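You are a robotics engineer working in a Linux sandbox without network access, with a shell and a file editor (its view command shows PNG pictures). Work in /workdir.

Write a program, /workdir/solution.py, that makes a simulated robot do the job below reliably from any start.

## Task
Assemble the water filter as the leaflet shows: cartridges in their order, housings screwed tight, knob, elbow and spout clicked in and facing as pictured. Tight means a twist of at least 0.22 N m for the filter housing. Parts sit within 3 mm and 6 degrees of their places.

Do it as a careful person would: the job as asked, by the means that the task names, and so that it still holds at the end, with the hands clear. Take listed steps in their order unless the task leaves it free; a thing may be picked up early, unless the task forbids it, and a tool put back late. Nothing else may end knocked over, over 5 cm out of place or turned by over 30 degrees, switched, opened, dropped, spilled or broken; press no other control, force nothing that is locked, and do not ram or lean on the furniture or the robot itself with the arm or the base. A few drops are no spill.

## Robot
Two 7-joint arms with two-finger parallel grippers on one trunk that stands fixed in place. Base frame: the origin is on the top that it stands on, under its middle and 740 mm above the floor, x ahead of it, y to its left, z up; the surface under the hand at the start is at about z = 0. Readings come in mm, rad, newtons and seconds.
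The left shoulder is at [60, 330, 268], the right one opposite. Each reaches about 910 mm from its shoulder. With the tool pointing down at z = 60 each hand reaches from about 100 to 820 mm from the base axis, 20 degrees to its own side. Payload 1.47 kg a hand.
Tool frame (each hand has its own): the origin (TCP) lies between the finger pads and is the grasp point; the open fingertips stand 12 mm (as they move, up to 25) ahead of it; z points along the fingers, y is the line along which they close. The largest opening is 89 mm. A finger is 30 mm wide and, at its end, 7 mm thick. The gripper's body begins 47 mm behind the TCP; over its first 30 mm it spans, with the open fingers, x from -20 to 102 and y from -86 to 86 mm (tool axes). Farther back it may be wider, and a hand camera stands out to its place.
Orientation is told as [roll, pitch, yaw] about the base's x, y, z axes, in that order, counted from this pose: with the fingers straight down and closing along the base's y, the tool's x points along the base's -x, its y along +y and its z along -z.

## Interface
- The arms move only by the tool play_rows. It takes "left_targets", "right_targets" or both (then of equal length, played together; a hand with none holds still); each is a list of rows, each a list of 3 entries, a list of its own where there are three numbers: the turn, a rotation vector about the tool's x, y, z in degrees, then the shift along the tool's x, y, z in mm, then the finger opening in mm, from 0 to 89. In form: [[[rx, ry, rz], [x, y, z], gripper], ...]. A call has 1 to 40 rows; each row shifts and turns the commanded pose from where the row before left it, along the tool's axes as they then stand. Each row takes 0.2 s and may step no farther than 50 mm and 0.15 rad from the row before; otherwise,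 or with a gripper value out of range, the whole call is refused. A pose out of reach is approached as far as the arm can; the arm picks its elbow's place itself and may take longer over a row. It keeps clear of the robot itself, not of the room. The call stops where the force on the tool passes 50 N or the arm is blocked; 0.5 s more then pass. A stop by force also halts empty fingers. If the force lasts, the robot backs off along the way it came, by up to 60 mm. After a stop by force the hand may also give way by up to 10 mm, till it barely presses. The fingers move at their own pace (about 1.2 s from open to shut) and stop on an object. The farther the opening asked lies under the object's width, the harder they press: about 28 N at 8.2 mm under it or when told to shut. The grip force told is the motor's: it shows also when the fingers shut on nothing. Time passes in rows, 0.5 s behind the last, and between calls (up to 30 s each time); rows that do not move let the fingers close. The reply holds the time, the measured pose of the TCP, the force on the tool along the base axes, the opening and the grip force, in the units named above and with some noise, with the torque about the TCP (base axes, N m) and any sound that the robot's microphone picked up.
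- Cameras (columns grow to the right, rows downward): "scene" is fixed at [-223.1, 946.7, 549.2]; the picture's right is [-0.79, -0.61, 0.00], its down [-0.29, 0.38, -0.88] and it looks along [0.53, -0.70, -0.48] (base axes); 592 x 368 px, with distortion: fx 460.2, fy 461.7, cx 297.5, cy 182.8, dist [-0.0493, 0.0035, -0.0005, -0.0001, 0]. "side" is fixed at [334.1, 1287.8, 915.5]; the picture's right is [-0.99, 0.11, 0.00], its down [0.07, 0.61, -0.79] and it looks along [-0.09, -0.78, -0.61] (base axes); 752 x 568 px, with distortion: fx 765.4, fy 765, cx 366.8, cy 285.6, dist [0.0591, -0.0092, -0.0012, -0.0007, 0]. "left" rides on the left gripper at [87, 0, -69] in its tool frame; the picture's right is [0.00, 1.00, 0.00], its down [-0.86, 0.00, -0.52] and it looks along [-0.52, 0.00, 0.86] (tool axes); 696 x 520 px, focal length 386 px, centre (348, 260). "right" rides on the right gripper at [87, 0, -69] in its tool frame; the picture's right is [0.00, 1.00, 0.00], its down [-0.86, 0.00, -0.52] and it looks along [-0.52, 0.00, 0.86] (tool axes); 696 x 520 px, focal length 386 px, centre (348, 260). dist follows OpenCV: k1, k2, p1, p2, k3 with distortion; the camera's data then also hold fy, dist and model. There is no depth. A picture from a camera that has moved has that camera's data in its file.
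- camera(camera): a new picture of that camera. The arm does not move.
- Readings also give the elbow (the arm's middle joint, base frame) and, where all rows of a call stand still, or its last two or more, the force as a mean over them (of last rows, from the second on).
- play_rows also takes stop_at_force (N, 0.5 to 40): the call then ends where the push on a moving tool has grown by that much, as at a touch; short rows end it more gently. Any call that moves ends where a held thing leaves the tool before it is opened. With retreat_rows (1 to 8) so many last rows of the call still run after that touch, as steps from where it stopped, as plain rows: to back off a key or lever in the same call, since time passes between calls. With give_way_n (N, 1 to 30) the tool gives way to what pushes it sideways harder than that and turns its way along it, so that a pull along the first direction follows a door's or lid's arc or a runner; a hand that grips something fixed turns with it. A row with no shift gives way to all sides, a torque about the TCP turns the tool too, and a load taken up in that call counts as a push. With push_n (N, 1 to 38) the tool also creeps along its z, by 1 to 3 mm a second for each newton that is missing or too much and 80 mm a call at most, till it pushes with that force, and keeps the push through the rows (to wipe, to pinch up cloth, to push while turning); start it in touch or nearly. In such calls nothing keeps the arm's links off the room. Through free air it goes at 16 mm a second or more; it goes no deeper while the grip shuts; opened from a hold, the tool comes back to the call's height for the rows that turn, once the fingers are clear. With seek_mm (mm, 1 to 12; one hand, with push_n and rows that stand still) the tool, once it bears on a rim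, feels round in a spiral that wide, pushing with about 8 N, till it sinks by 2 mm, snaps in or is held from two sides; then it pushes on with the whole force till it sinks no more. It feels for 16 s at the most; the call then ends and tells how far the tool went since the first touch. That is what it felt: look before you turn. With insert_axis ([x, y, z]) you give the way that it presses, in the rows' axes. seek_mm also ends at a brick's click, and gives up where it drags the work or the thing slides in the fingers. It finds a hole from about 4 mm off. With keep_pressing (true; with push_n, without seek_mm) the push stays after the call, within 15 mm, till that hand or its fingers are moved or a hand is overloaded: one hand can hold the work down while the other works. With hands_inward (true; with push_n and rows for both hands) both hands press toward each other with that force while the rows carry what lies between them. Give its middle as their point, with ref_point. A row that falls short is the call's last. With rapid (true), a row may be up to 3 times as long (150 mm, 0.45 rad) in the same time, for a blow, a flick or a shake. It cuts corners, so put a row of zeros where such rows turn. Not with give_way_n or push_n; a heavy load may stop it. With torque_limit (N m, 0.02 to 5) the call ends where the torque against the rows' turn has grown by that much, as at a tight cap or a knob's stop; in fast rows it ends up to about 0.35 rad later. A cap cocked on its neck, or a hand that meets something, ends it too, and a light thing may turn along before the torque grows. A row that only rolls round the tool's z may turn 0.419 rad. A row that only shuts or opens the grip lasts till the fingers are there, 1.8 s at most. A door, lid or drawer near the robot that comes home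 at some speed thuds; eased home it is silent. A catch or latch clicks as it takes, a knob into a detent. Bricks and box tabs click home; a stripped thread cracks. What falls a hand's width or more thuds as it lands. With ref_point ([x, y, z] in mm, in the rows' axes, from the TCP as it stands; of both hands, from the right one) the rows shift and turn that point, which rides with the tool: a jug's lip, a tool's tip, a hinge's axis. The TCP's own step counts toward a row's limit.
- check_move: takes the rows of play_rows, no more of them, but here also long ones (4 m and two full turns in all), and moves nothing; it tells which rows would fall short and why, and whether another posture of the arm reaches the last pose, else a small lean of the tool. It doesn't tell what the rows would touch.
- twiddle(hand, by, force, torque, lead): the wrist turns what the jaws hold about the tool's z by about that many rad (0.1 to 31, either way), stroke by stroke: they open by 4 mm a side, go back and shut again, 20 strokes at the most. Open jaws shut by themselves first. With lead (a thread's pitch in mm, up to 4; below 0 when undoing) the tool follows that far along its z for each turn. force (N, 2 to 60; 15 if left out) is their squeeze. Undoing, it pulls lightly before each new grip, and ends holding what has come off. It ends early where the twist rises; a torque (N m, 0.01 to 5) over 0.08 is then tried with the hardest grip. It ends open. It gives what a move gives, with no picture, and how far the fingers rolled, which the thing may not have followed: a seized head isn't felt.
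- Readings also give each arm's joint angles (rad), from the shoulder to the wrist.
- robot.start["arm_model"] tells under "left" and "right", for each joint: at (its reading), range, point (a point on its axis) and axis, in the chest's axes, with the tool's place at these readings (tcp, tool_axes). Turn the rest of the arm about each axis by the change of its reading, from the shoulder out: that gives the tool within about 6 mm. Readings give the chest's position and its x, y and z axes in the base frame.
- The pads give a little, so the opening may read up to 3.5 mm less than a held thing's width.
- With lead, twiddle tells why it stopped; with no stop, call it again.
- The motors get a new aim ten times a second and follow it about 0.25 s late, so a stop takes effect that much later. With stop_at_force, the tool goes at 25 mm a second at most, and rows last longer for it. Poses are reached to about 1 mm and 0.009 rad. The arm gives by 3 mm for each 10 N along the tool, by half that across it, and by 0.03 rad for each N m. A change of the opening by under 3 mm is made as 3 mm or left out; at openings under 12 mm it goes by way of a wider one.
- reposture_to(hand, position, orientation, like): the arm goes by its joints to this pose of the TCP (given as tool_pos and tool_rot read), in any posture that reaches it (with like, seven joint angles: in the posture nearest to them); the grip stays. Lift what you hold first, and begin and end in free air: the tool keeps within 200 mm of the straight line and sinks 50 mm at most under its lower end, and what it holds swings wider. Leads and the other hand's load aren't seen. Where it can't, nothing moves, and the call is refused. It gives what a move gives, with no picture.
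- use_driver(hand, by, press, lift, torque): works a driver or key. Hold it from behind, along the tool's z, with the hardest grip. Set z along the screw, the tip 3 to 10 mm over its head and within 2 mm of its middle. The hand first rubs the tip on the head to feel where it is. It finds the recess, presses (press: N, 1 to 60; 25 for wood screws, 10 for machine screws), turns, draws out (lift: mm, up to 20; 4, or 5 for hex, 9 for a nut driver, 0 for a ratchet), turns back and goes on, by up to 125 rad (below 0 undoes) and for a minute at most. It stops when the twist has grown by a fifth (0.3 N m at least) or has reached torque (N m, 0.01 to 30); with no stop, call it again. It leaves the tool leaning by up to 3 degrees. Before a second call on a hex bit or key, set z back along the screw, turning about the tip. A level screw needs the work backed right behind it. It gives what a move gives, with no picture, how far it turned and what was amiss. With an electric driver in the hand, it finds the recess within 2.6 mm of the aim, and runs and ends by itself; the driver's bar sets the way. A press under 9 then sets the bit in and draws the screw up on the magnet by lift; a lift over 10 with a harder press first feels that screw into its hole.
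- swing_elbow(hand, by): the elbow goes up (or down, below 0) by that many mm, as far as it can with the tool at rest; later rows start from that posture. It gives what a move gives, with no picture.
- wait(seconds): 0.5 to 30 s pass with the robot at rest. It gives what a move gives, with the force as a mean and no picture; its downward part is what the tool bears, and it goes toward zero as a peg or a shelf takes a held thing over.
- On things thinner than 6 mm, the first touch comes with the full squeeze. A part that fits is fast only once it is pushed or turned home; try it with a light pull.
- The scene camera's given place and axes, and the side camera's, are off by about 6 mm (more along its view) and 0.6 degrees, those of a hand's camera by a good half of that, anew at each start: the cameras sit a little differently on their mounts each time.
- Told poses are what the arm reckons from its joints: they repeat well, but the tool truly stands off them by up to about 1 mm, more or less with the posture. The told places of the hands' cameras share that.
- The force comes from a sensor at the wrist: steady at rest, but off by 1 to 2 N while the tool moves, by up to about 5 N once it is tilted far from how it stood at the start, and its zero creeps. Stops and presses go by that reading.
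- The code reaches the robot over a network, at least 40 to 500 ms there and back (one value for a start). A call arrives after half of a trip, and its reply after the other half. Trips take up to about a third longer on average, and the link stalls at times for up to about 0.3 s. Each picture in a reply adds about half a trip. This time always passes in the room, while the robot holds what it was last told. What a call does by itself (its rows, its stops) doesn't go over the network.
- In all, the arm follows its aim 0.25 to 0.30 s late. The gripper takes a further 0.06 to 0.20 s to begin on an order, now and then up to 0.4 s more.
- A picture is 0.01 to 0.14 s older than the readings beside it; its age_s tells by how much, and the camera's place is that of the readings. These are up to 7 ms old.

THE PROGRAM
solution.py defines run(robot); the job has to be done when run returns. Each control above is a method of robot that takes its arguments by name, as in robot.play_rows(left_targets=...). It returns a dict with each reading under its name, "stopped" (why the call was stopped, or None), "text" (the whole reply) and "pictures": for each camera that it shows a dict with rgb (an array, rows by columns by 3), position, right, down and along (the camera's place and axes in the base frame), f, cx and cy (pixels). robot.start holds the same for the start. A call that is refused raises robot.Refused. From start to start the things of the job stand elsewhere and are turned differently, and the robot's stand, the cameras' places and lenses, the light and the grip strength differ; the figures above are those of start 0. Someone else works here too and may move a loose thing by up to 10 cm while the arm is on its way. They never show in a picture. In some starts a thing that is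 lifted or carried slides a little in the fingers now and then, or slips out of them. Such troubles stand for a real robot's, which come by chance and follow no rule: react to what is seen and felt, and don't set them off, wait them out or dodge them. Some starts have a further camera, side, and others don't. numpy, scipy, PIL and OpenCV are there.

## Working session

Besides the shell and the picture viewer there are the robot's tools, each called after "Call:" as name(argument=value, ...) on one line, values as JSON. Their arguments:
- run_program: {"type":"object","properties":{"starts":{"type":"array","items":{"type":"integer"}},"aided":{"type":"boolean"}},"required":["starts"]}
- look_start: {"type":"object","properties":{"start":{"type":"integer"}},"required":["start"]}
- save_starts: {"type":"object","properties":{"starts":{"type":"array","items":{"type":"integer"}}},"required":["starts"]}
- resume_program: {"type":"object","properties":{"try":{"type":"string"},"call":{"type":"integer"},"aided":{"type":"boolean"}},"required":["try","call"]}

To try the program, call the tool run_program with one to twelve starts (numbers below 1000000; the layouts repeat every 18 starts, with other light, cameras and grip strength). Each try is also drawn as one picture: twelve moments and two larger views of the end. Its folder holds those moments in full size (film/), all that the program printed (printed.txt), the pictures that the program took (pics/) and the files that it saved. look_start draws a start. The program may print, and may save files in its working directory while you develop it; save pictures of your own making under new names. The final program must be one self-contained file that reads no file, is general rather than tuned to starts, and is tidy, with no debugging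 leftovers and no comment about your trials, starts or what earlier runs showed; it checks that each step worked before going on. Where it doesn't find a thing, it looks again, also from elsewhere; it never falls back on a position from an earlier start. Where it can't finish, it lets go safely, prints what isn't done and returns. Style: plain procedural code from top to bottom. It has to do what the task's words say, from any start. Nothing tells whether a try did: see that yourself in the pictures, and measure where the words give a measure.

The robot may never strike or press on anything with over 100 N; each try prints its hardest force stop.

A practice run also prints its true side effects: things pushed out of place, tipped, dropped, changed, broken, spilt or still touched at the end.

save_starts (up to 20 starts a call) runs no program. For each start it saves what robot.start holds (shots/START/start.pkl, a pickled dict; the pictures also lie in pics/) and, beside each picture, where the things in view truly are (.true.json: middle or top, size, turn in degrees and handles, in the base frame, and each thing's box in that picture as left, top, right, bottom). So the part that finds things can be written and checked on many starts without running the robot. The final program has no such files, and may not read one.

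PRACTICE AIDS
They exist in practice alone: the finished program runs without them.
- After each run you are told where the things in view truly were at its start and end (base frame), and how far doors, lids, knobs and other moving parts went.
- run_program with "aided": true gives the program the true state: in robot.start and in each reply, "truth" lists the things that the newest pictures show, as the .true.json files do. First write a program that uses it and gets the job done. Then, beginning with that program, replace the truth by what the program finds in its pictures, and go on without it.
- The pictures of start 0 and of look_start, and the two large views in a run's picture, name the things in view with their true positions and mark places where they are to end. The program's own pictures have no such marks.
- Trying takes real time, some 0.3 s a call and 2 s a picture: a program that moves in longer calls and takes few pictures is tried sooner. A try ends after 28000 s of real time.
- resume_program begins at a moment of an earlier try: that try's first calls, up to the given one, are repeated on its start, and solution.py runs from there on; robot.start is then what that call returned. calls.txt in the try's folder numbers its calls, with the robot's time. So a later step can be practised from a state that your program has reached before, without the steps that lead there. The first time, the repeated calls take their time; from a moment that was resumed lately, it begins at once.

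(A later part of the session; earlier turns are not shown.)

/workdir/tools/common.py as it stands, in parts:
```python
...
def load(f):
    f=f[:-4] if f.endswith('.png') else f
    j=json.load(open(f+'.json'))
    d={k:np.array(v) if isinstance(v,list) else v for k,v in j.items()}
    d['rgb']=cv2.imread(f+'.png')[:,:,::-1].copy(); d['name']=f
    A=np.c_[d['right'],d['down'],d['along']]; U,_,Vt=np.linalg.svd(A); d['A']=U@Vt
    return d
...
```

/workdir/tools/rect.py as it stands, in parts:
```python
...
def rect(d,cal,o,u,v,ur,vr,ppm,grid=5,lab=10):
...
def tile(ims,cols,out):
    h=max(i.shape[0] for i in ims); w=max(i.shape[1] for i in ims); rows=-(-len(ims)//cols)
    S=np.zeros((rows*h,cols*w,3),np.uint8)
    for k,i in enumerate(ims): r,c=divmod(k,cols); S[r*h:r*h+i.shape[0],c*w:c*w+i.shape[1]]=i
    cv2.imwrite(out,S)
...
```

```bash
cd /workdir; cat tools/common.py; cat tools/rect.py; cat tools/fitbase.py; cat dev/e5.py; cat dev/e4.py
```

```text
import numpy as np, cv2, json, glob, os
from scipy.spatial.transform import Rotation as Rot
from scipy.optimize import least_squares
from scipy import ndimage
np.set_printoptions(precision=2, suppress=True, linewidth=170)
R0=np.diag([-1.,1,-1])
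def load(f):
    f=f[:-4] if f.endswith('.png') else f
    j=json.load(open(f+'.json'))
    d={k:np.array(v) if isinstance(v,list) else v for k,v in j.items()}
    d['rgb']=cv2.imread(f+'.png')[:,:,::-1].copy(); d['name']=f
    A=np.c_[d['right'],d['down'],d['along']]; U,_,Vt=np.linalg.svd(A); d['A']=U@Vt
    return d
def campose(d,cal):
    return d['position']+d['A']@cal[:3], d['A']@Rot.from_rotvec(np.radians(cal[3:6])).as_matrix()
def proj(d,cal,P):
    c,A=campose(d,cal); q=(np.asarray(P)-c)@A
    return np.stack([d['f']*q[...,0]/q[...,2]+d['cx']-.5,d['f']*q[...,1]/q[...,2]+d['cy']-.5],-1)
def back(d,cal,uv,z):
    c,A=campose(d,cal); uv=np.asarray(uv,float)
    r=np.stack([(uv[...,0]+.5-d['cx'])/d['f'],(uv[...,1]+.5-d['cy'])/d['f'],np.ones(uv.shape[:-1])],-1)@A.T
    return c+r*((z-c[2])/r[...,2])[...,None]
def gam(i,g=0.65): return (255*(i/255.)**g).astype(np.uint8)
import sys; sys.path.insert(0,'tools')
from common import *
def rect(d,cal,o,u,v,ur,vr,ppm,grid=5,lab=10):
    o,u,v=map(lambda a:np.array(a,float),(o,u,v))
    us=np.arange(ur[0],ur[1],1/ppm); vs=np.arange(vr[1],vr[0],-1/ppm)
    P=o+us[None,:,None]*u+vs[:,None,None]*v
    q=proj(d,cal,P).astype(np.float32)
    im=cv2.remap(gam(d['rgb'])[:,:,::-1].copy(),q[...,0],q[...,1],cv2.INTER_CUBIC)
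    ov=im.copy()
    for a in range(int(np.ceil(ur[0]/grid))*grid,int(ur[1])+1,grid):
        x=int(round((a-ur[0])*ppm)); cv2.line(ov,(x,0),(x,im.shape[0]),(0,255,255) if a%lab==0 else (255,255,255),1)
    for a in range(int(np.ceil(vr[0]/grid))*grid,int(vr[1])+1,grid):
        y=int(round((vr[1]-a)*ppm)); cv2.line(ov,(0,y),(im.shape[1],y),(0,255,255) if a%lab==0 else (255,255,255),1)
    im=cv2.addWeighted(im,.75,ov,.25,0)
    for a in range(int(np.ceil(ur[0]/lab))*lab,int(ur[1])+1,lab): cv2.putText(im,str(a),(int((a-ur[0])*ppm)-8,12),0,0.4,(0,255,255),1)
    for a in range(int(np.ceil(vr[0]/lab))*lab,int(vr[1])+1,lab): cv2.putText(im,str(a),(0,int((vr[1]-a)*ppm)+4),0,0.4,(0,255,255),1)
    return im
def tile(ims,cols,out):
    h=max(i.shape[0] for i in ims); w=max(i.shape[1] for i in ims); rows=-(-len(ims)//cols)
    S=np.zeros((rows*h,cols*w,3),np.uint8)
    for k,i in enumerate(ims): r,c=divmod(k,cols); S[r*h:r*h+i.shape[0],c*w:c*w+i.shape[1]]=i
    cv2.imwrite(out,S)
def tri(obs):
    A=np.zeros((3,3));b=np.zeros(3)
    for d,cal,uv in obs:
        c,_=campose(d,cal); r=back(d,cal,np.array(uv,float),0)-c; r/=np.linalg.norm(r); M=np.eye(3)-np.outer(r,r); A+=M;b+=M@c
    return np.linalg.solve(A,b)
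import sys; sys.path.insert(0,'tools')
from common import *
L=[load(f) for f in sorted(glob.glob('runs/003_start0/cal?.png'))+['runs/003_start0/sock0','runs/003_start0/sock1']]
Rr=[load(f) for f in sorted(glob.glob('runs/003_start0/car?.png'))]
pics=[(d,0) for d in L]+[(d,1) for d in Rr]
for d,_ in pics:
    g=np.log(d['rgb'].astype(np.float32).mean(2)+8); d['g']=cv2.GaussianBlur(g,(0,0),0.7)
    d['dark']=cv2.dilate((cv2.GaussianBlur(d['rgb'].max(2),(0,0),2)<42).astype(np.uint8),np.ones((9,9)))
names=['n1','n2','n3','drip','inlet','spout','knob']
G=np.array([[22.5,100.5,45,21.5,18.5],[22.5,18,45,21.5,18.5],[22.5,-64.5,45,21.5,18.5],[-25,-138.5,36,26.5,23.5],[-28,151.5,46,9.5,4.2],[39.5,-138.5,46,10.5,6.5],[-37.5,-23.5,35,11,0]],float)
th=np.linspace(0,2*np.pi,48,endpoint=False); U=np.c_[np.cos(th),np.sin(th),0*th]
def unpack(x): return x[:12].reshape(2,6), x[12:].reshape(-1,5)
def curves(g):
    P=[];N=[];pol=[];idx=[]
    for i,(a,b,z,ro,ri) in enumerate(g):
        c=np.array([245+a,195+b,z])
        for r,s in ((ro,-1),(ri,1)):
            if i==6 and s==1: continue
            P.append(c+r*U); N.append(U); pol.append(np.full(len(U),s)); idx.append(np.full(len(U),i*2+(s>0)))
    return np.vstack(P),np.vstack(N),np.concatenate(pol),np.concatenate(idx)
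def measure(d,cal,P,N,pol,w):
    uv=proj(d,cal,P); T=np.c_[-N[:,1],N[:,0],0*N[:,0]]
    t=proj(d,cal,P+.1*T)-uv; n=np.c_[t[:,1],-t[:,0]]; n/=np.linalg.norm(n,axis=1)[:,None]
    n*=np.sign(((proj(d,cal,P+.1*N)-uv)*n).sum(1))[:,None]
    s=np.arange(-w-1,w+1.01,.25); Q=uv[:,None]+s[None,:,None]*n[:,None]
    v=ndimage.map_coordinates(d['g'],[Q[...,1],Q[...,0]],order=3,mode='nearest')
    gr=np.gradient(v,axis=1)*4*pol[:,None]
    sc=gr*np.exp(-.5*(s/w)**2); k=np.argmax(sc[:,1:-1],1)+1
    i=np.arange(len(k))
    for _ in range(4):
        k=np.clip(k+np.where(gr[i,k+1]>gr[i,k],1,np.where(gr[i,k-1]>gr[i,k],-1,0)),1,len(s)-2)
    a,b,c=gr[i,k-1],gr[i,k],gr[i,k+1]
    off=s[k]+.25*np.clip(.5*(a-c)/np.minimum(a-2*b+c,-1e-9),-1,1)
    ui=np.clip(uv.round().astype(int),0,[695,519])
    ok=(b>0.012)&(abs(off)<w)&(uv>4).all(1)&(uv<[691,515]).all(1)&(d['dark'][ui[:,1],ui[:,0]]==0)
    return ok,uv+off[:,None]*n,n,np.clip(b/0.05,0,1)
x=np.r_[np.zeros(12),G.ravel()]
def pershift(d,cal,g):
    P,N,pol,idx=curves(g); uv=proj(d,cal,P); T=np.c_[-N[:,1],N[:,0],0*N[:,0]]
    n=proj(d,cal,P+.1*N)-uv; n/=np.linalg.norm(n,axis=1)[:,None]
    gy,gx=np.gradient(d['g']); best=None
    for du in range(-12,13):
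        for dv in range(-12,13):
            q=np.clip((uv+[du,dv]).round().astype(int),0,[695,519])
            s=np.clip((gx[q[:,1],q[:,0]]*n[:,0]+gy[q[:,1],q[:,0]]*n[:,1])*pol,-.05,.05).sum()
            if best is None or s>best[0]: best=(s,du,dv)
    return best[1:]
for it,w in enumerate([3,3,2.5,2,2,1.5,1.5]):
    cal,g=unpack(x); P,N,pol,idx=curves(g); M=[]
    for d,h in pics:
        c=cal[h].copy()
        if it==0:
            du,dv=pershift(d,c,g); c[3]+=np.degrees(dv/386); c[4]-=np.degrees(du/386)
        M.append(measure(d,c,P,N,pol,w))
    def res(x):
        cal,g=unpack(x); P=curves(g)[0]
        return np.concatenate([(((proj(d,cal[h],P)-m[1])*m[2]).sum(1)*m[3])[m[0]] for (d,h),m in zip(pics,M)]+[(x[12:]-G.ravel())*0.01])
    r=least_squares(res,x,loss='cauchy',f_scale=0.5,max_nfev=15); x=r.x
    print(it,np.median(abs(r.fun)))
cal,g=unpack(x); print(cal)
for n,a in zip(names,g): print(n,a)
P,N,pol,idx=curves(g)
for (d,h),m in zip(pics,M):
    e=((proj(d,cal[h],P)-m[1])*m[2]).sum(1); ok=m[0]&(abs(e)<1.5)
    sh=np.linalg.lstsq(m[2][ok],e[ok],rcond=None)[0]
    print(d['name'][-8:],ok.sum(),sh,np.std(e[ok]-m[2][ok]@sh).round(2))
np.save('view/cal0.npy',cal)
ims=[]
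for (d,h) in [pics[i] for i in (0,9,10,13)]:
    im=cv2.resize(gam(d['rgb'])[:,:,::-1],None,fx=1.4,fy=1.4,interpolation=cv2.INTER_CUBIC)
    for q in (proj(d,cal[h],P)+.5)*1.4-.5: cv2.circle(im,tuple((q*16).astype(int).tolist()),8,(0,0,255),-1,cv2.LINE_AA,4)
    ims.append(im)
cv2.imwrite('view/a.png',np.vstack([np.hstack(ims[:2]),np.hstack(ims[2:])]))
import os
def run(robot):
    init(robot); print(os.getcwd(), os.path.exists('/workdir/view/cal0.npy'))
    go('right',[330,-250,330],ori(0))
    go('right',*look_from([350,130,300],330,90-360,-58.8))
    go('left',[350,130,250],ori(0))
    pic('right','side89'); pic('side','arms0'); pic('scene','arms0s')
    grip('left',30); pic('right','side30')
    go('left',[350,130,250],ori(-90))
    for g in (0,30,52,70,89):
        grip('left',g); pic('right',f'front{g}')
    go('left',[135,229,120],ori(-150,0)); pic('side','arms1')
    go('left',[16,472,200],ori(-150,20)); pic('side','arms2')
    go('left',[300,600,200],ori(0,0))
    t=time.time(); r=robot.check_move(left_targets=rows_to(*S['cmd']['left'],np.array([300,600,20.]),ori(),89,step=500)); print(r,time.time()-t)
    t=time.time(); r=robot.check_move(left_targets=rows_to(*S['cmd']['left'],np.array([100,400,20.]),ori(),89)); print(r,time.time()-t)
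    for k in range(5):
        t=time.time(); robot.wait(seconds=5); print('wait5',time.time()-t)
def run(robot):
    init(robot); h='left'
    near('right',[380,-250,320],tag=None)
    grip(h,64)
    hop(h,[253.4,472.8,60],ori(-3),150)
    exact(h,[253.4,472.8,32],ori(-3))
    grip(h,46); wait(h)
    rel(h,[0,0,10],3); pic(h,'a0','ring')
    rel(h,[0,0,30],10); pic(h,'a1','ring')
    hop(h,NECK[0]+[0,0,85],ori(-3),110); exact(h,NECK[0]+[0,0,78]); pic(h,'a2','ring')
    near(h,NECK[0]+[0,0,57],step=2,stop_at_force=2); pic(h,'a3','ring')
    grip(h,58); pic(h,'a4','ring')
    rel(h,[0,0,40]); pic(h,'a5','ring')
    grip(h,22)
    c=np.array([170.3,474,0]); R=ori(-3); y=R[:,1]
    hop(h,c+y*21+[0,0,60],R,120); pic(h,'b0','ring')
    exact(h,c+y*21+[0,0,12+tip(10)],R); pic(h,'b1','ring')
    grip(h,0); pic(h,'b2','ring')
    rel(h,[0,0,10],3); pic(h,'b3','ring')
    rel(h,[0,0,50]); pic(h,'b4','ring')
    hop(h,NECK[1]+y*21+[0,0,95],R,110); exact(h,NECK[1]+y*21+[0,0,80]); pic(h,'b5','ring')
```

View /workdir/start0/pics/000_side.png

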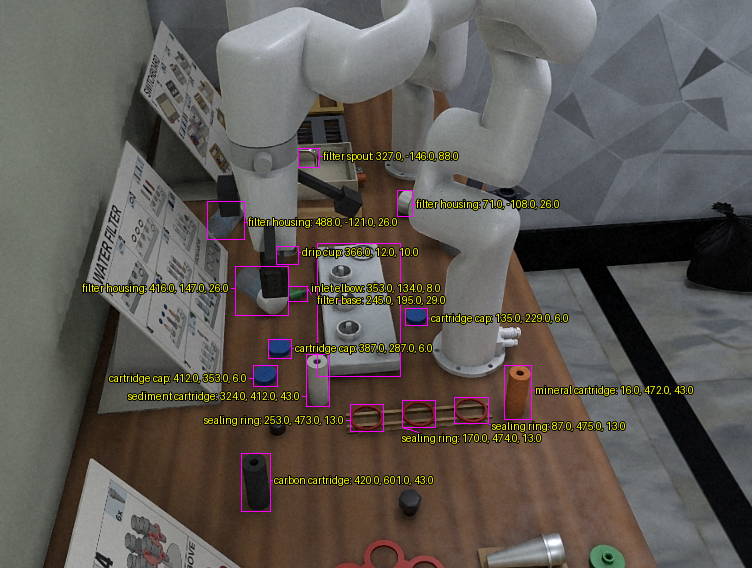

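```bash
cd /workdir; ls runs/006_start0 runs/003_start0 runs/002_start0; cat runs/006_start0/printed.txt | cut -c1-250 | head -60; cat tools/sheet.py tools/gam.py tools/leaf.py; python tools/sheet.py view/a.png 3 0.9 runs/006_start0/front0.png runs/006_start0/front52.png runs/006_start0/front89.png runs/006_start0/arms0.png runs/006_start0/arms1.png runs/006_start0/arms2.png
```

```text
runs/002_start0:
a0.json
a0.png
base0.json
base0.png
base1.json
base1.png
base2.json
base2.png
calls.txt
film
film.png
leaf0.json
leaf0.png
leaf1.json
leaf1.png
leaf2.json
leaf2.png
leaf3.json
leaf3.png
leaf4.json
leaf4.png
pics
printed.txt
solution.py

runs/003_start0:
cal0.json
cal0.png
cal0.pose
cal1.json
cal1.png
cal1.pose
cal2.json
cal2.png
cal2.pose
cal3.json
cal3.png
cal3.pose
cal4.json
cal4.png
cal4.pose
cal5.json
cal5.png
cal5.pose
cal6.json
cal6.png
cal6.pose
cal7.json
cal7.png
cal7.pose
cal8.json
cal8.png
cal8.pose
calls.txt
cap0.json
cap0.png
cap0.pose
car0.json
car0.png
car0.pose
car1.json
car1.png
car1.pose
car2.json
car2.png
car2.pose
car3.json
car3.png
car3.pose
car4.json
car4.png
car4.pose
car5.json
car5.png
car5.pose
car6.json
car6.png
car6.pose
car7.json
car7.png
car7.pose
car8.json
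car8.png
car8.pose
cart0.json
cart0.png
cart0.pose
cup0.json
cup0.png
cup0.pose
elb0.json
elb0.png
elb0.pose
elb1.json
elb1.png
elb1.pose
film
film.png
hous0.json
hous0.png
hous0.pose
hous1.json
hous1.png
hous1.pose
knob0.json
knob0.png
knob0.pose
knob1.json
knob1.png
knob1.pose
pics
printed.txt
ring0.json
ring0.png
ring0.pose
ring1.json
ring1.png
ring1.pose
sock0.json
sock0.png
sock0.pose
sock1.json
sock1.png
sock1.pose
solution.py
spout0.json
spout0.png
spout0.pose
spout1.json
spout1.png
spout1.pose
spout2.json
spout2.png
spout2.pose

runs/006_start0:
arms0.json
arms0.png
arms0s.json
arms0s.png
arms1.json
arms1.png
arms2.json
arms2.png
calls.txt
film
film.png
front0.json
front0.png
front0.pose
front30.json
front30.png
front30.pose
front52.json
front52.png
front52.pose
front70.json
front70.png
front70.pose
front89.json
front89.png
front89.pose
pics
printed.txt
side30.json
side30.png
side30.pose
side89.json
side89.png
side89.pose
solution.py
/workdir/runs/006_start0 True
want [0.87, -0.75, -0.39, 2.32, -0.26, 1.53, -2.55] from [0.735, 0.038, 0.098, 1.829, -0.003, 1.274, -2.307]
repose    t=2 p=[330.1, -250.3, 329.5] rot=[ 0.  -0.1  0. ] F=[0.1, 0.1, -0.1] T=[-0.01, 0.02, 0.0] gap=88.8 gf=0.1
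       [0.866, -0.75, -0.382, 2.327, -0.26, 1.529, -2.552]
real 1.7329623699188232
want [0.35, -0.63, -0.15, 2.58, 1.03, 1.16, 1.36] from [0.866, -0.75, -0.382, 2.327, -0.26, 1.529, -2.552]
repose    t=7 p=[349.8, -95.7, 338.1] rot=[ -0.1 -58.9  90.4] F=[0.0, 0.7, -0.1] T=[-0.04, -0.03, 0.0] gap=88.8 gf=0.0
       [0.323, -0.628, -0.129, 2.578, 1.037, 1.176, 1.349]
real 4.443441390991211
want [-1.13, -1.47, 0.94, 2.26, 1.06, 1.97, 2.76] from [-0.819, -0.387, 0.208, 2.039, 0.079, 1.482, 2.506]
REFUSED it found no way there; nothing moved
real 0.9299905300140381
grip 30   t=11 p=[370.3, 523.0, 358.4] rot=[0. 0. 0.] F=[-0.3, 0.1, -0.1] T=[-0.01, -0.04, 0.0] gap=29.6 gf=0.0
want [0.47, -0.42, 0.11, 2.38, 0.05, 1.18, 2.13] from [-0.819, -0.387, 0.208, 2.039, 0.079, 1.482, 2.506]
repose    t=14 p=[349.6, 129.5, 249.8] rot=[  0.3   0.  -90.1] F=[-0.1, 0.3, -0.2] T=[-0.05, 0.0, 0.0] gap=29.6 gf=0.1
       [0.475, -0.421, 0.117, 2.384, 0.049, 1.171, 2.131]
real 2.2383499145507812
grip 0    t=15 p=[350.0, 129.7, 249.9] rot=[  0.    0.3 -90. ] F=[0.0, 0.1, -0.2] T=[-0.02, 0.0, 0.0] gap=0.0 gf=22.5
grip 30   t=17 p=[350.0, 129.8, 249.9] rot=[  0.    0.3 -90. ] F=[0.1, 0.1, -0.3] T=[-0.02, 0.01, 0.0] gap=30.0 gf=0.1
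grip 52   t=19 p=[350.0, 129.8, 249.8] rot=[  0.    0.3 -90. ] F=[0.0, 0.2, -0.2] T=[-0.03, 0.0, 0.0] gap=52.0 gf=0.1
grip 70   t=21 p=[350.0, 129.8, 249.8] rot=[  0.    0.3 -90. ] F=[0.0, 0.2, -0.1] T=[-0.03, 0.01, 0.0] gap=70.0 gf=0.1
grip 89   t=22 p=[350.0, 129.8, 249.7] rot=[  0.    0.3 -90. ] F=[-0.1, 0.2, -0.2] T=[-0.02, -0.01, 0.0] gap=88.8 gf=0.1
want [2.31, -0.99, -0.77, 2.96, 2.44, -1.13, -0.45] from [0.473, -0.414, 0.119, 2.377, 0.045, 1.178, 2.133]
REFUSED it found no way there; nothing moved
real 0.4489738941192627
want [-1.74, -1.51, -0.52, 2.98, -0.19, 1.55, -1.29] from [0.473, -0.414, 0.119, 2.377, 0.045, 1.178, 2.133]
REFUSED it found no way there; nothing moved
real 0.42319297790527344
want [-0.71, -0.34, -0.13, 2.46, -0.05, 1.02, 2.34] from [0.473, -0.414, 0.119, 2.377, 0.045, 1.178, 2.133]
repose    t=26 p=[299.7, 601.2, 199.9] rot=[-0.3 -0.1  0.1] F=[-0.2, 0.0, -0.1] T=[0.01, -0.01, 0.0] gap=88.8 gf=0.0
       [-0.707, -0.333, -0.134, 2.457, -0.045, 1.018, 2.334]
real 2.4588494300842285
{'stopped': None, 'text': 'every row is in reach', 'every row is in reach': '', 'pictures': {}} 0.2825932502746582
{'stopped': None, 'text': 'left hand would fall short: row 6, 7, 8 (row 6: joint 4, 7 at its end (1 is at the shoulder); short by 16.0 mm and 0.0 rad; no clear posture reaches the last pose from here)', 'left hand would fall short': 'row 6, 7, 8 (row
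wait5 3.4526538848876953
wait5 4.268755674362183
wait5 5.0481672286987305
wait5 4.7188005447387695
wait5 5.434411287307739
import sys, cv2, numpy as np
def sheet(files, out, cols, scale=1.0, label=True):
    ims=[cv2.imread(f) for f in files]
    h=max(i.shape[0] for i in ims); w=max(i.shape[1] for i in ims)
    rows=(len(ims)+cols-1)//cols
    S=np.zeros((rows*h,cols*w,3),np.uint8)
    for k,(i,f) in enumerate(zip(ims,files)):
        r,c=divmod(k,cols); i=i.copy()
        if label: cv2.putText(i,f[-32:],(4,16),0,0.5,(0,255,255),1)
        S[r*h:r*h+i.shape[0],c*w:c*w+i.shape[1]]=i
    if scale!=1: S=cv2.resize(S,None,fx=scale,fy=scale,interpolation=cv2.INTER_AREA if scale<1 else cv2.INTER_CUBIC)
    cv2.imwrite(out,S)
if __name__=='__main__':
    sheet(sys.argv[4:],sys.argv[1],int(sys.argv[2]),float(sys.argv[3]))
import cv2,sys,numpy as np
out=sys.argv[1]; cols=int(sys.argv[2]); sc=float(sys.argv[3]); box=[int(v) for v in sys.argv[4].split(',')]
ims=[]
for f in sys.argv[5:]:
    i=cv2.imread(f)[box[1]:box[3],box[0]:box[2]]
    i=(255*(i/255.)**0.65).astype(np.uint8)
    i=cv2.resize(i,None,fx=sc,fy=sc,interpolation=cv2.INTER_CUBIC if sc>1 else cv2.INTER_AREA)
    cv2.putText(i,'/'.join(f.split('/')[-2:])[-34:],(4,16),0,0.5,(0,255,255),1); ims.append(i)
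while len(ims)%cols: ims.append(ims[0]*0)
cv2.imwrite(out,np.vstack([np.hstack(ims[i:i+cols]) for i in range(0,len(ims),cols)]))
import cv2,sys,numpy as np
d=sys.argv[1]
ims=[cv2.resize(cv2.imread(f'{d}/leaf{i}.png')[::-1,::-1],None,fx=1.4,fy=1.4,interpolation=cv2.INTER_CUBIC) for i in (1,2,4,3)]
cv2.imwrite('view/a.png',np.vstack([np.hstack(ims[:2]),np.hstack(ims[2:])]))
cv2.imwrite('view/b.png',cv2.resize(cv2.imread(f'{d}/leaf0.png')[::-1,::-1],None,fx=2.2,fy=2.2,interpolation=cv2.INTER_CUBIC))
```

View /workdir/view/a.png

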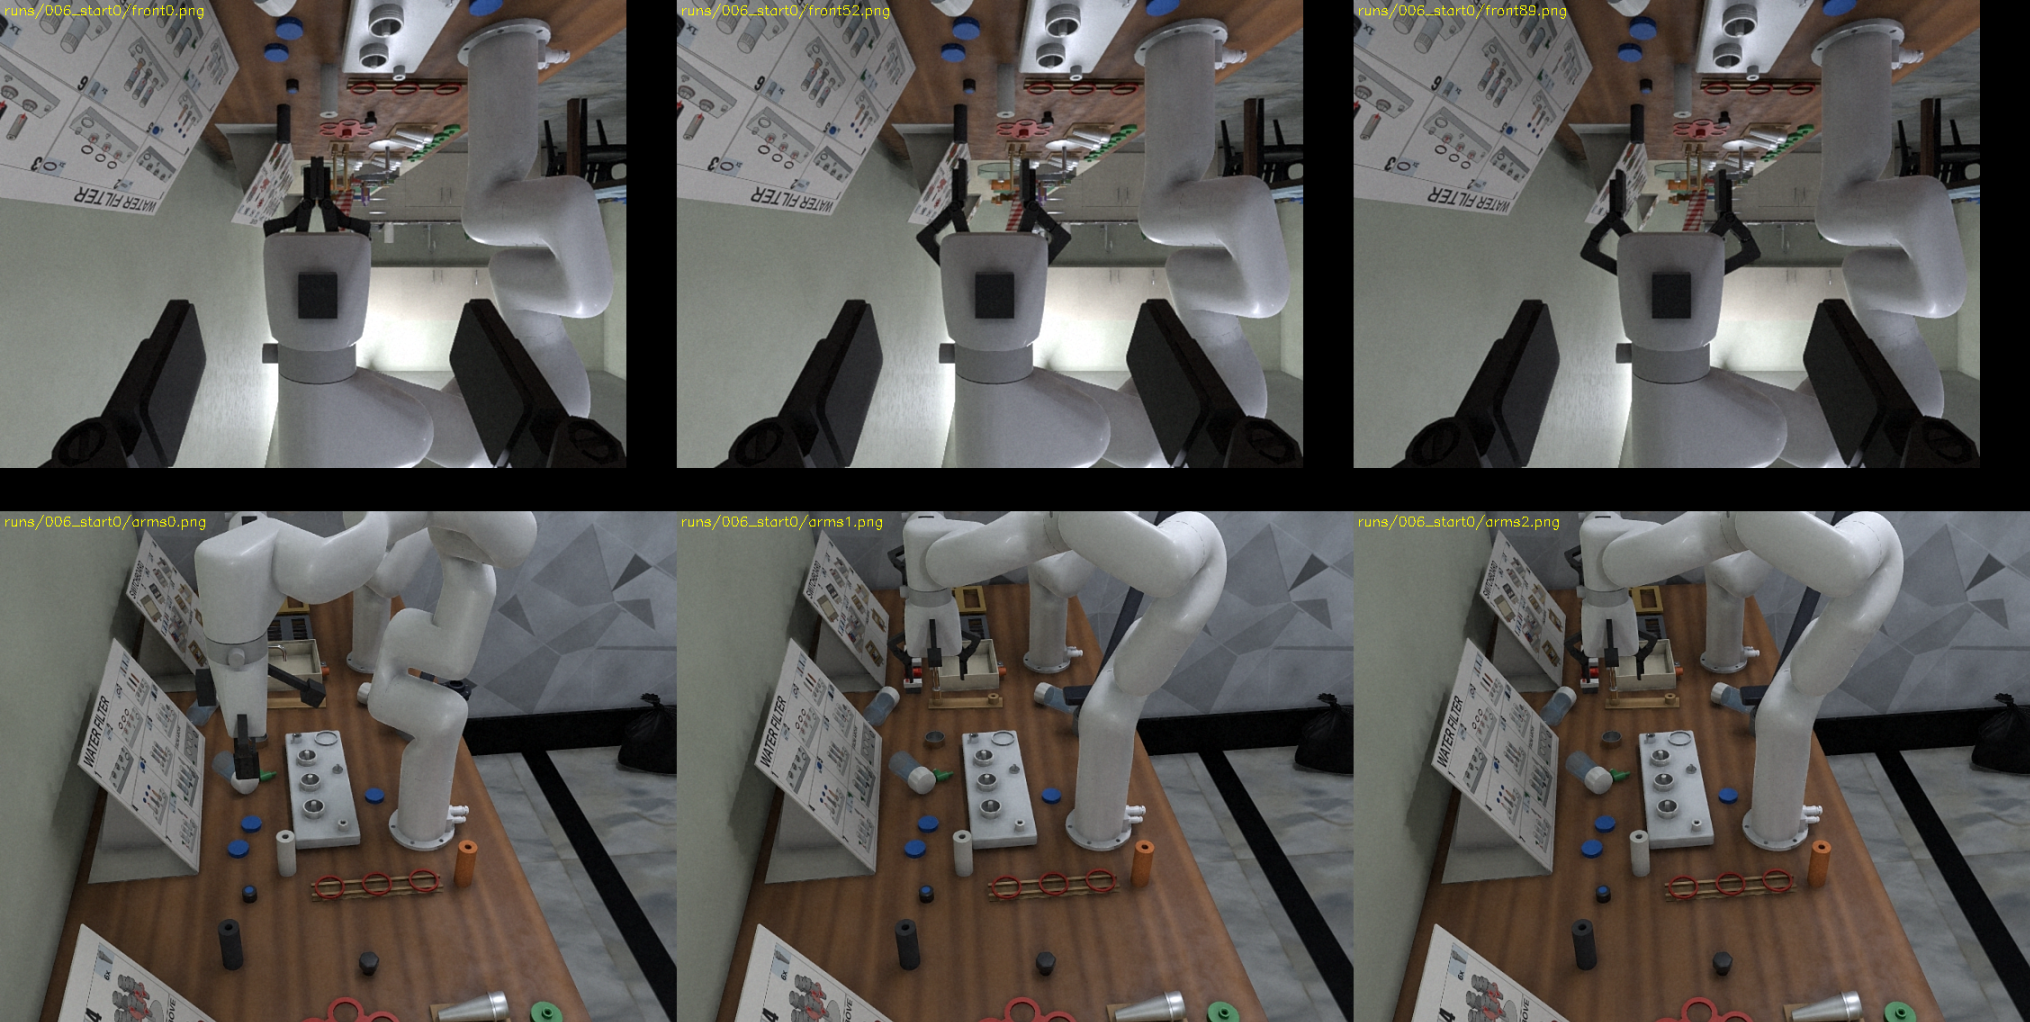

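```bash
cd /workdir; cat > tools/t5.py <<'E'
import sys; sys.path.insert(0,'tools')
from rect import *
cal=np.load('view/cal0.npy')[1]
ims=[]
for g in (0,30,52,70,89):
    d=load(f'runs/006_start0/front{g}')
    ims.append(rect(d,cal,[350,129.8,249.8],[1,0,0],[0,0,1],(-100,100),(-40,230),3.2,10,20))
d=load(f'runs/006_start0/front89')
tile(ims[:3],3,'view/a.png'); tile(ims[3:],3,'view/b.png')
E
python tools/t5.py
```

```text
(no output)
```

View /workdir/view/a.png

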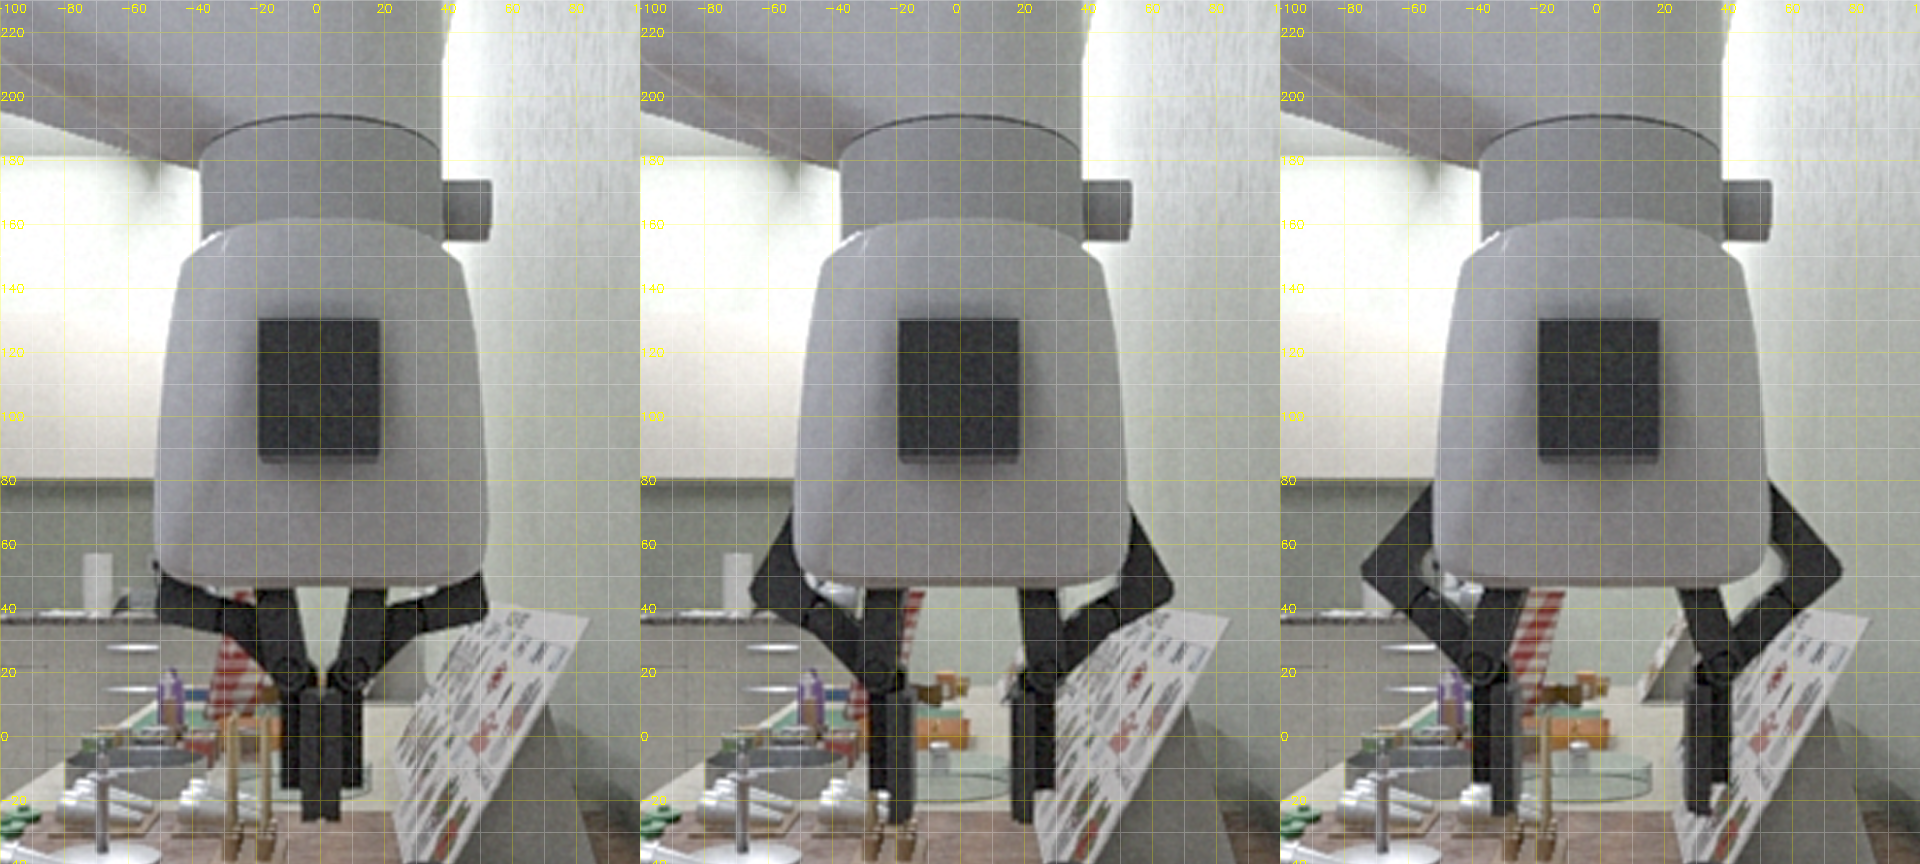

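View /workdir/view/b.png

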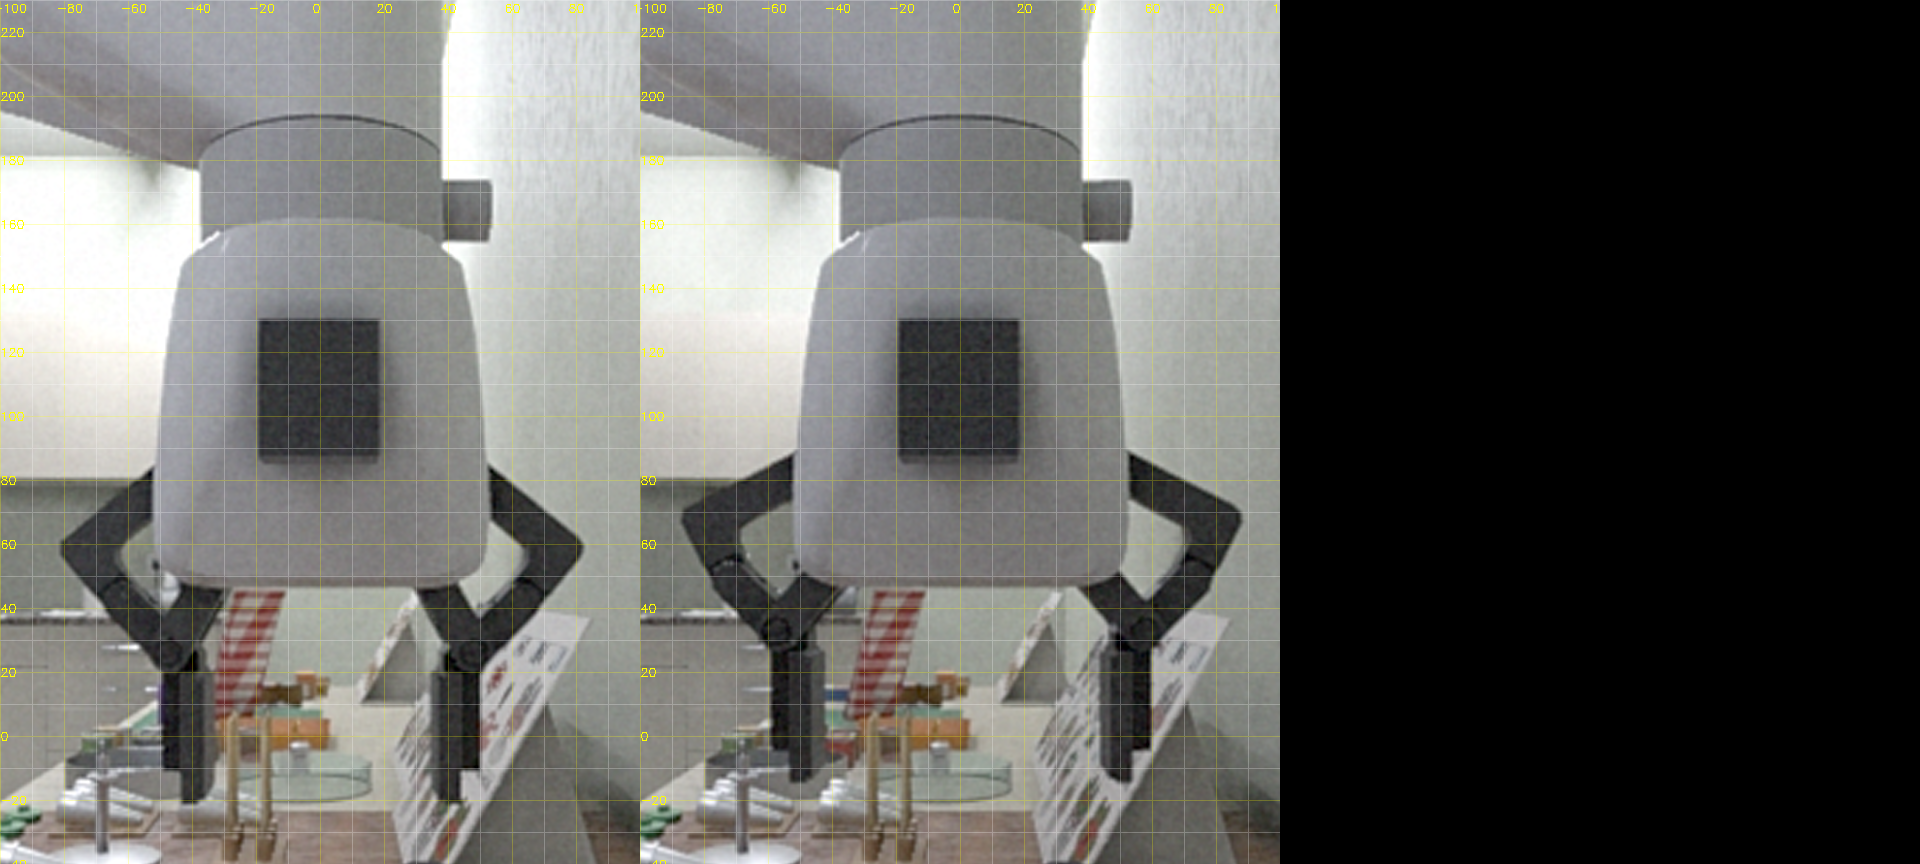

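```bash
cd /workdir; python tools/leaf.py runs/002_start0; python - <<'E'
import json
T=json.load(open('shots/0/pics/000_side.true.json'))
for t in (T if isinstance(T,list) else T['things']): print({k:v for k,v in t.items() if k not in('box',)})
E
```

```text
{'name': 'filter base', 'centre': [245.0, 195.0, 29.0], 'size': [345.0, 122.0, 58.0], 'yaw': -90.0, 'tilt': 0, 'foot_top_z': [0.0, 58.0]}
{'name': 'sealing ring', 'centre': [87.0, 475.0, 13.0], 'size': [52.0, 52.0, 4.0], 'yaw': 89.0, 'tilt': 0, 'foot_top_z': [11.0, 16.0]}
{'name': 'sediment cartridge', 'centre': [324.0, 412.0, 43.0], 'size': [32.0, 30.0, 85.0], 'yaw': 39.0, 'tilt': 0, 'foot_top_z': [0.0, 85.0]}
{'name': 'cartridge cap', 'centre': [412.0, 353.0, 6.0], 'size': [39.0, 39.0, 11.0], 'yaw': 79.0, 'tilt': 0, 'foot_top_z': [0.0, 11.0]}
{'name': 'sealing ring', 'centre': [170.0, 474.0, 13.0], 'size': [52.0, 52.0, 4.0], 'yaw': 89.0, 'tilt': 0, 'foot_top_z': [11.0, 16.0]}
{'name': 'carbon cartridge', 'centre': [420.0, 601.0, 43.0], 'size': [32.0, 30.0, 85.0], 'yaw': -13.0, 'tilt': 0, 'foot_top_z': [0.0, 85.0]}
{'name': 'cartridge cap', 'centre': [135.0, 229.0, 6.0], 'size': [39.0, 39.0, 11.0], 'yaw': -2.0, 'tilt': 0, 'foot_top_z': [0.0, 11.0]}
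{'name': 'sealing ring', 'centre': [253.0, 473.0, 13.0], 'size': [52.0, 52.0, 4.0], 'yaw': 89.0, 'tilt': 0, 'foot_top_z': [11.0, 16.0]}
{'name': 'mineral cartridge', 'centre': [16.0, 472.0, 43.0], 'size': [32.0, 30.0, 85.0], 'yaw': 65.0, 'tilt': 0, 'foot_top_z': [0.0, 85.0]}
{'name': 'cartridge cap', 'centre': [387.0, 287.0, 6.0], 'size': [39.0, 39.0, 11.0], 'yaw': -178.0, 'tilt': 0, 'foot_top_z': [0.0, 11.0]}
{'name': 'drip cup', 'centre': [366.0, 12.0, 10.0], 'size': [44.0, 44.0, 20.0], 'yaw': 165.0, 'tilt': 0, 'foot_top_z': [0.0, 20.0]}
{'name': 'filter housing', 'centre': [416.0, 147.0, 26.0], 'size': [51.0, 51.0, 100.0], 'yaw': 124.0, 'tilt': 90, 'foot_top_z': [0.0, 51.0]}
{'name': 'filter housing', 'centre': [488.0, -121.0, 26.0], 'size': [51.0, 51.0, 100.0], 'yaw': -112.0, 'tilt': 90, 'foot_top_z': [0.0, 51.0]}
{'name': 'filter housing', 'centre': [71.0, -108.0, 26.0], 'size': [51.0, 51.0, 100.0], 'yaw': -42.0, 'tilt': 90, 'foot_top_z': [0.0, 51.0]}
{'name': 'filter spout', 'centre': [327.0, -146.0, 88.0], 'size': [21.0, 81.0, 155.0], 'yaw': -94.0, 'tilt': 0, 'foot_top_z': [10.0, 165.0]}
{'name': 'inlet elbow', 'centre': [353.0, 134.0, 8.0], 'size': [34.0, 17.0, 40.0], 'yaw': 112.0, 'tilt': 90, 'foot_top_z': [-1.0, 17.0]}
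```

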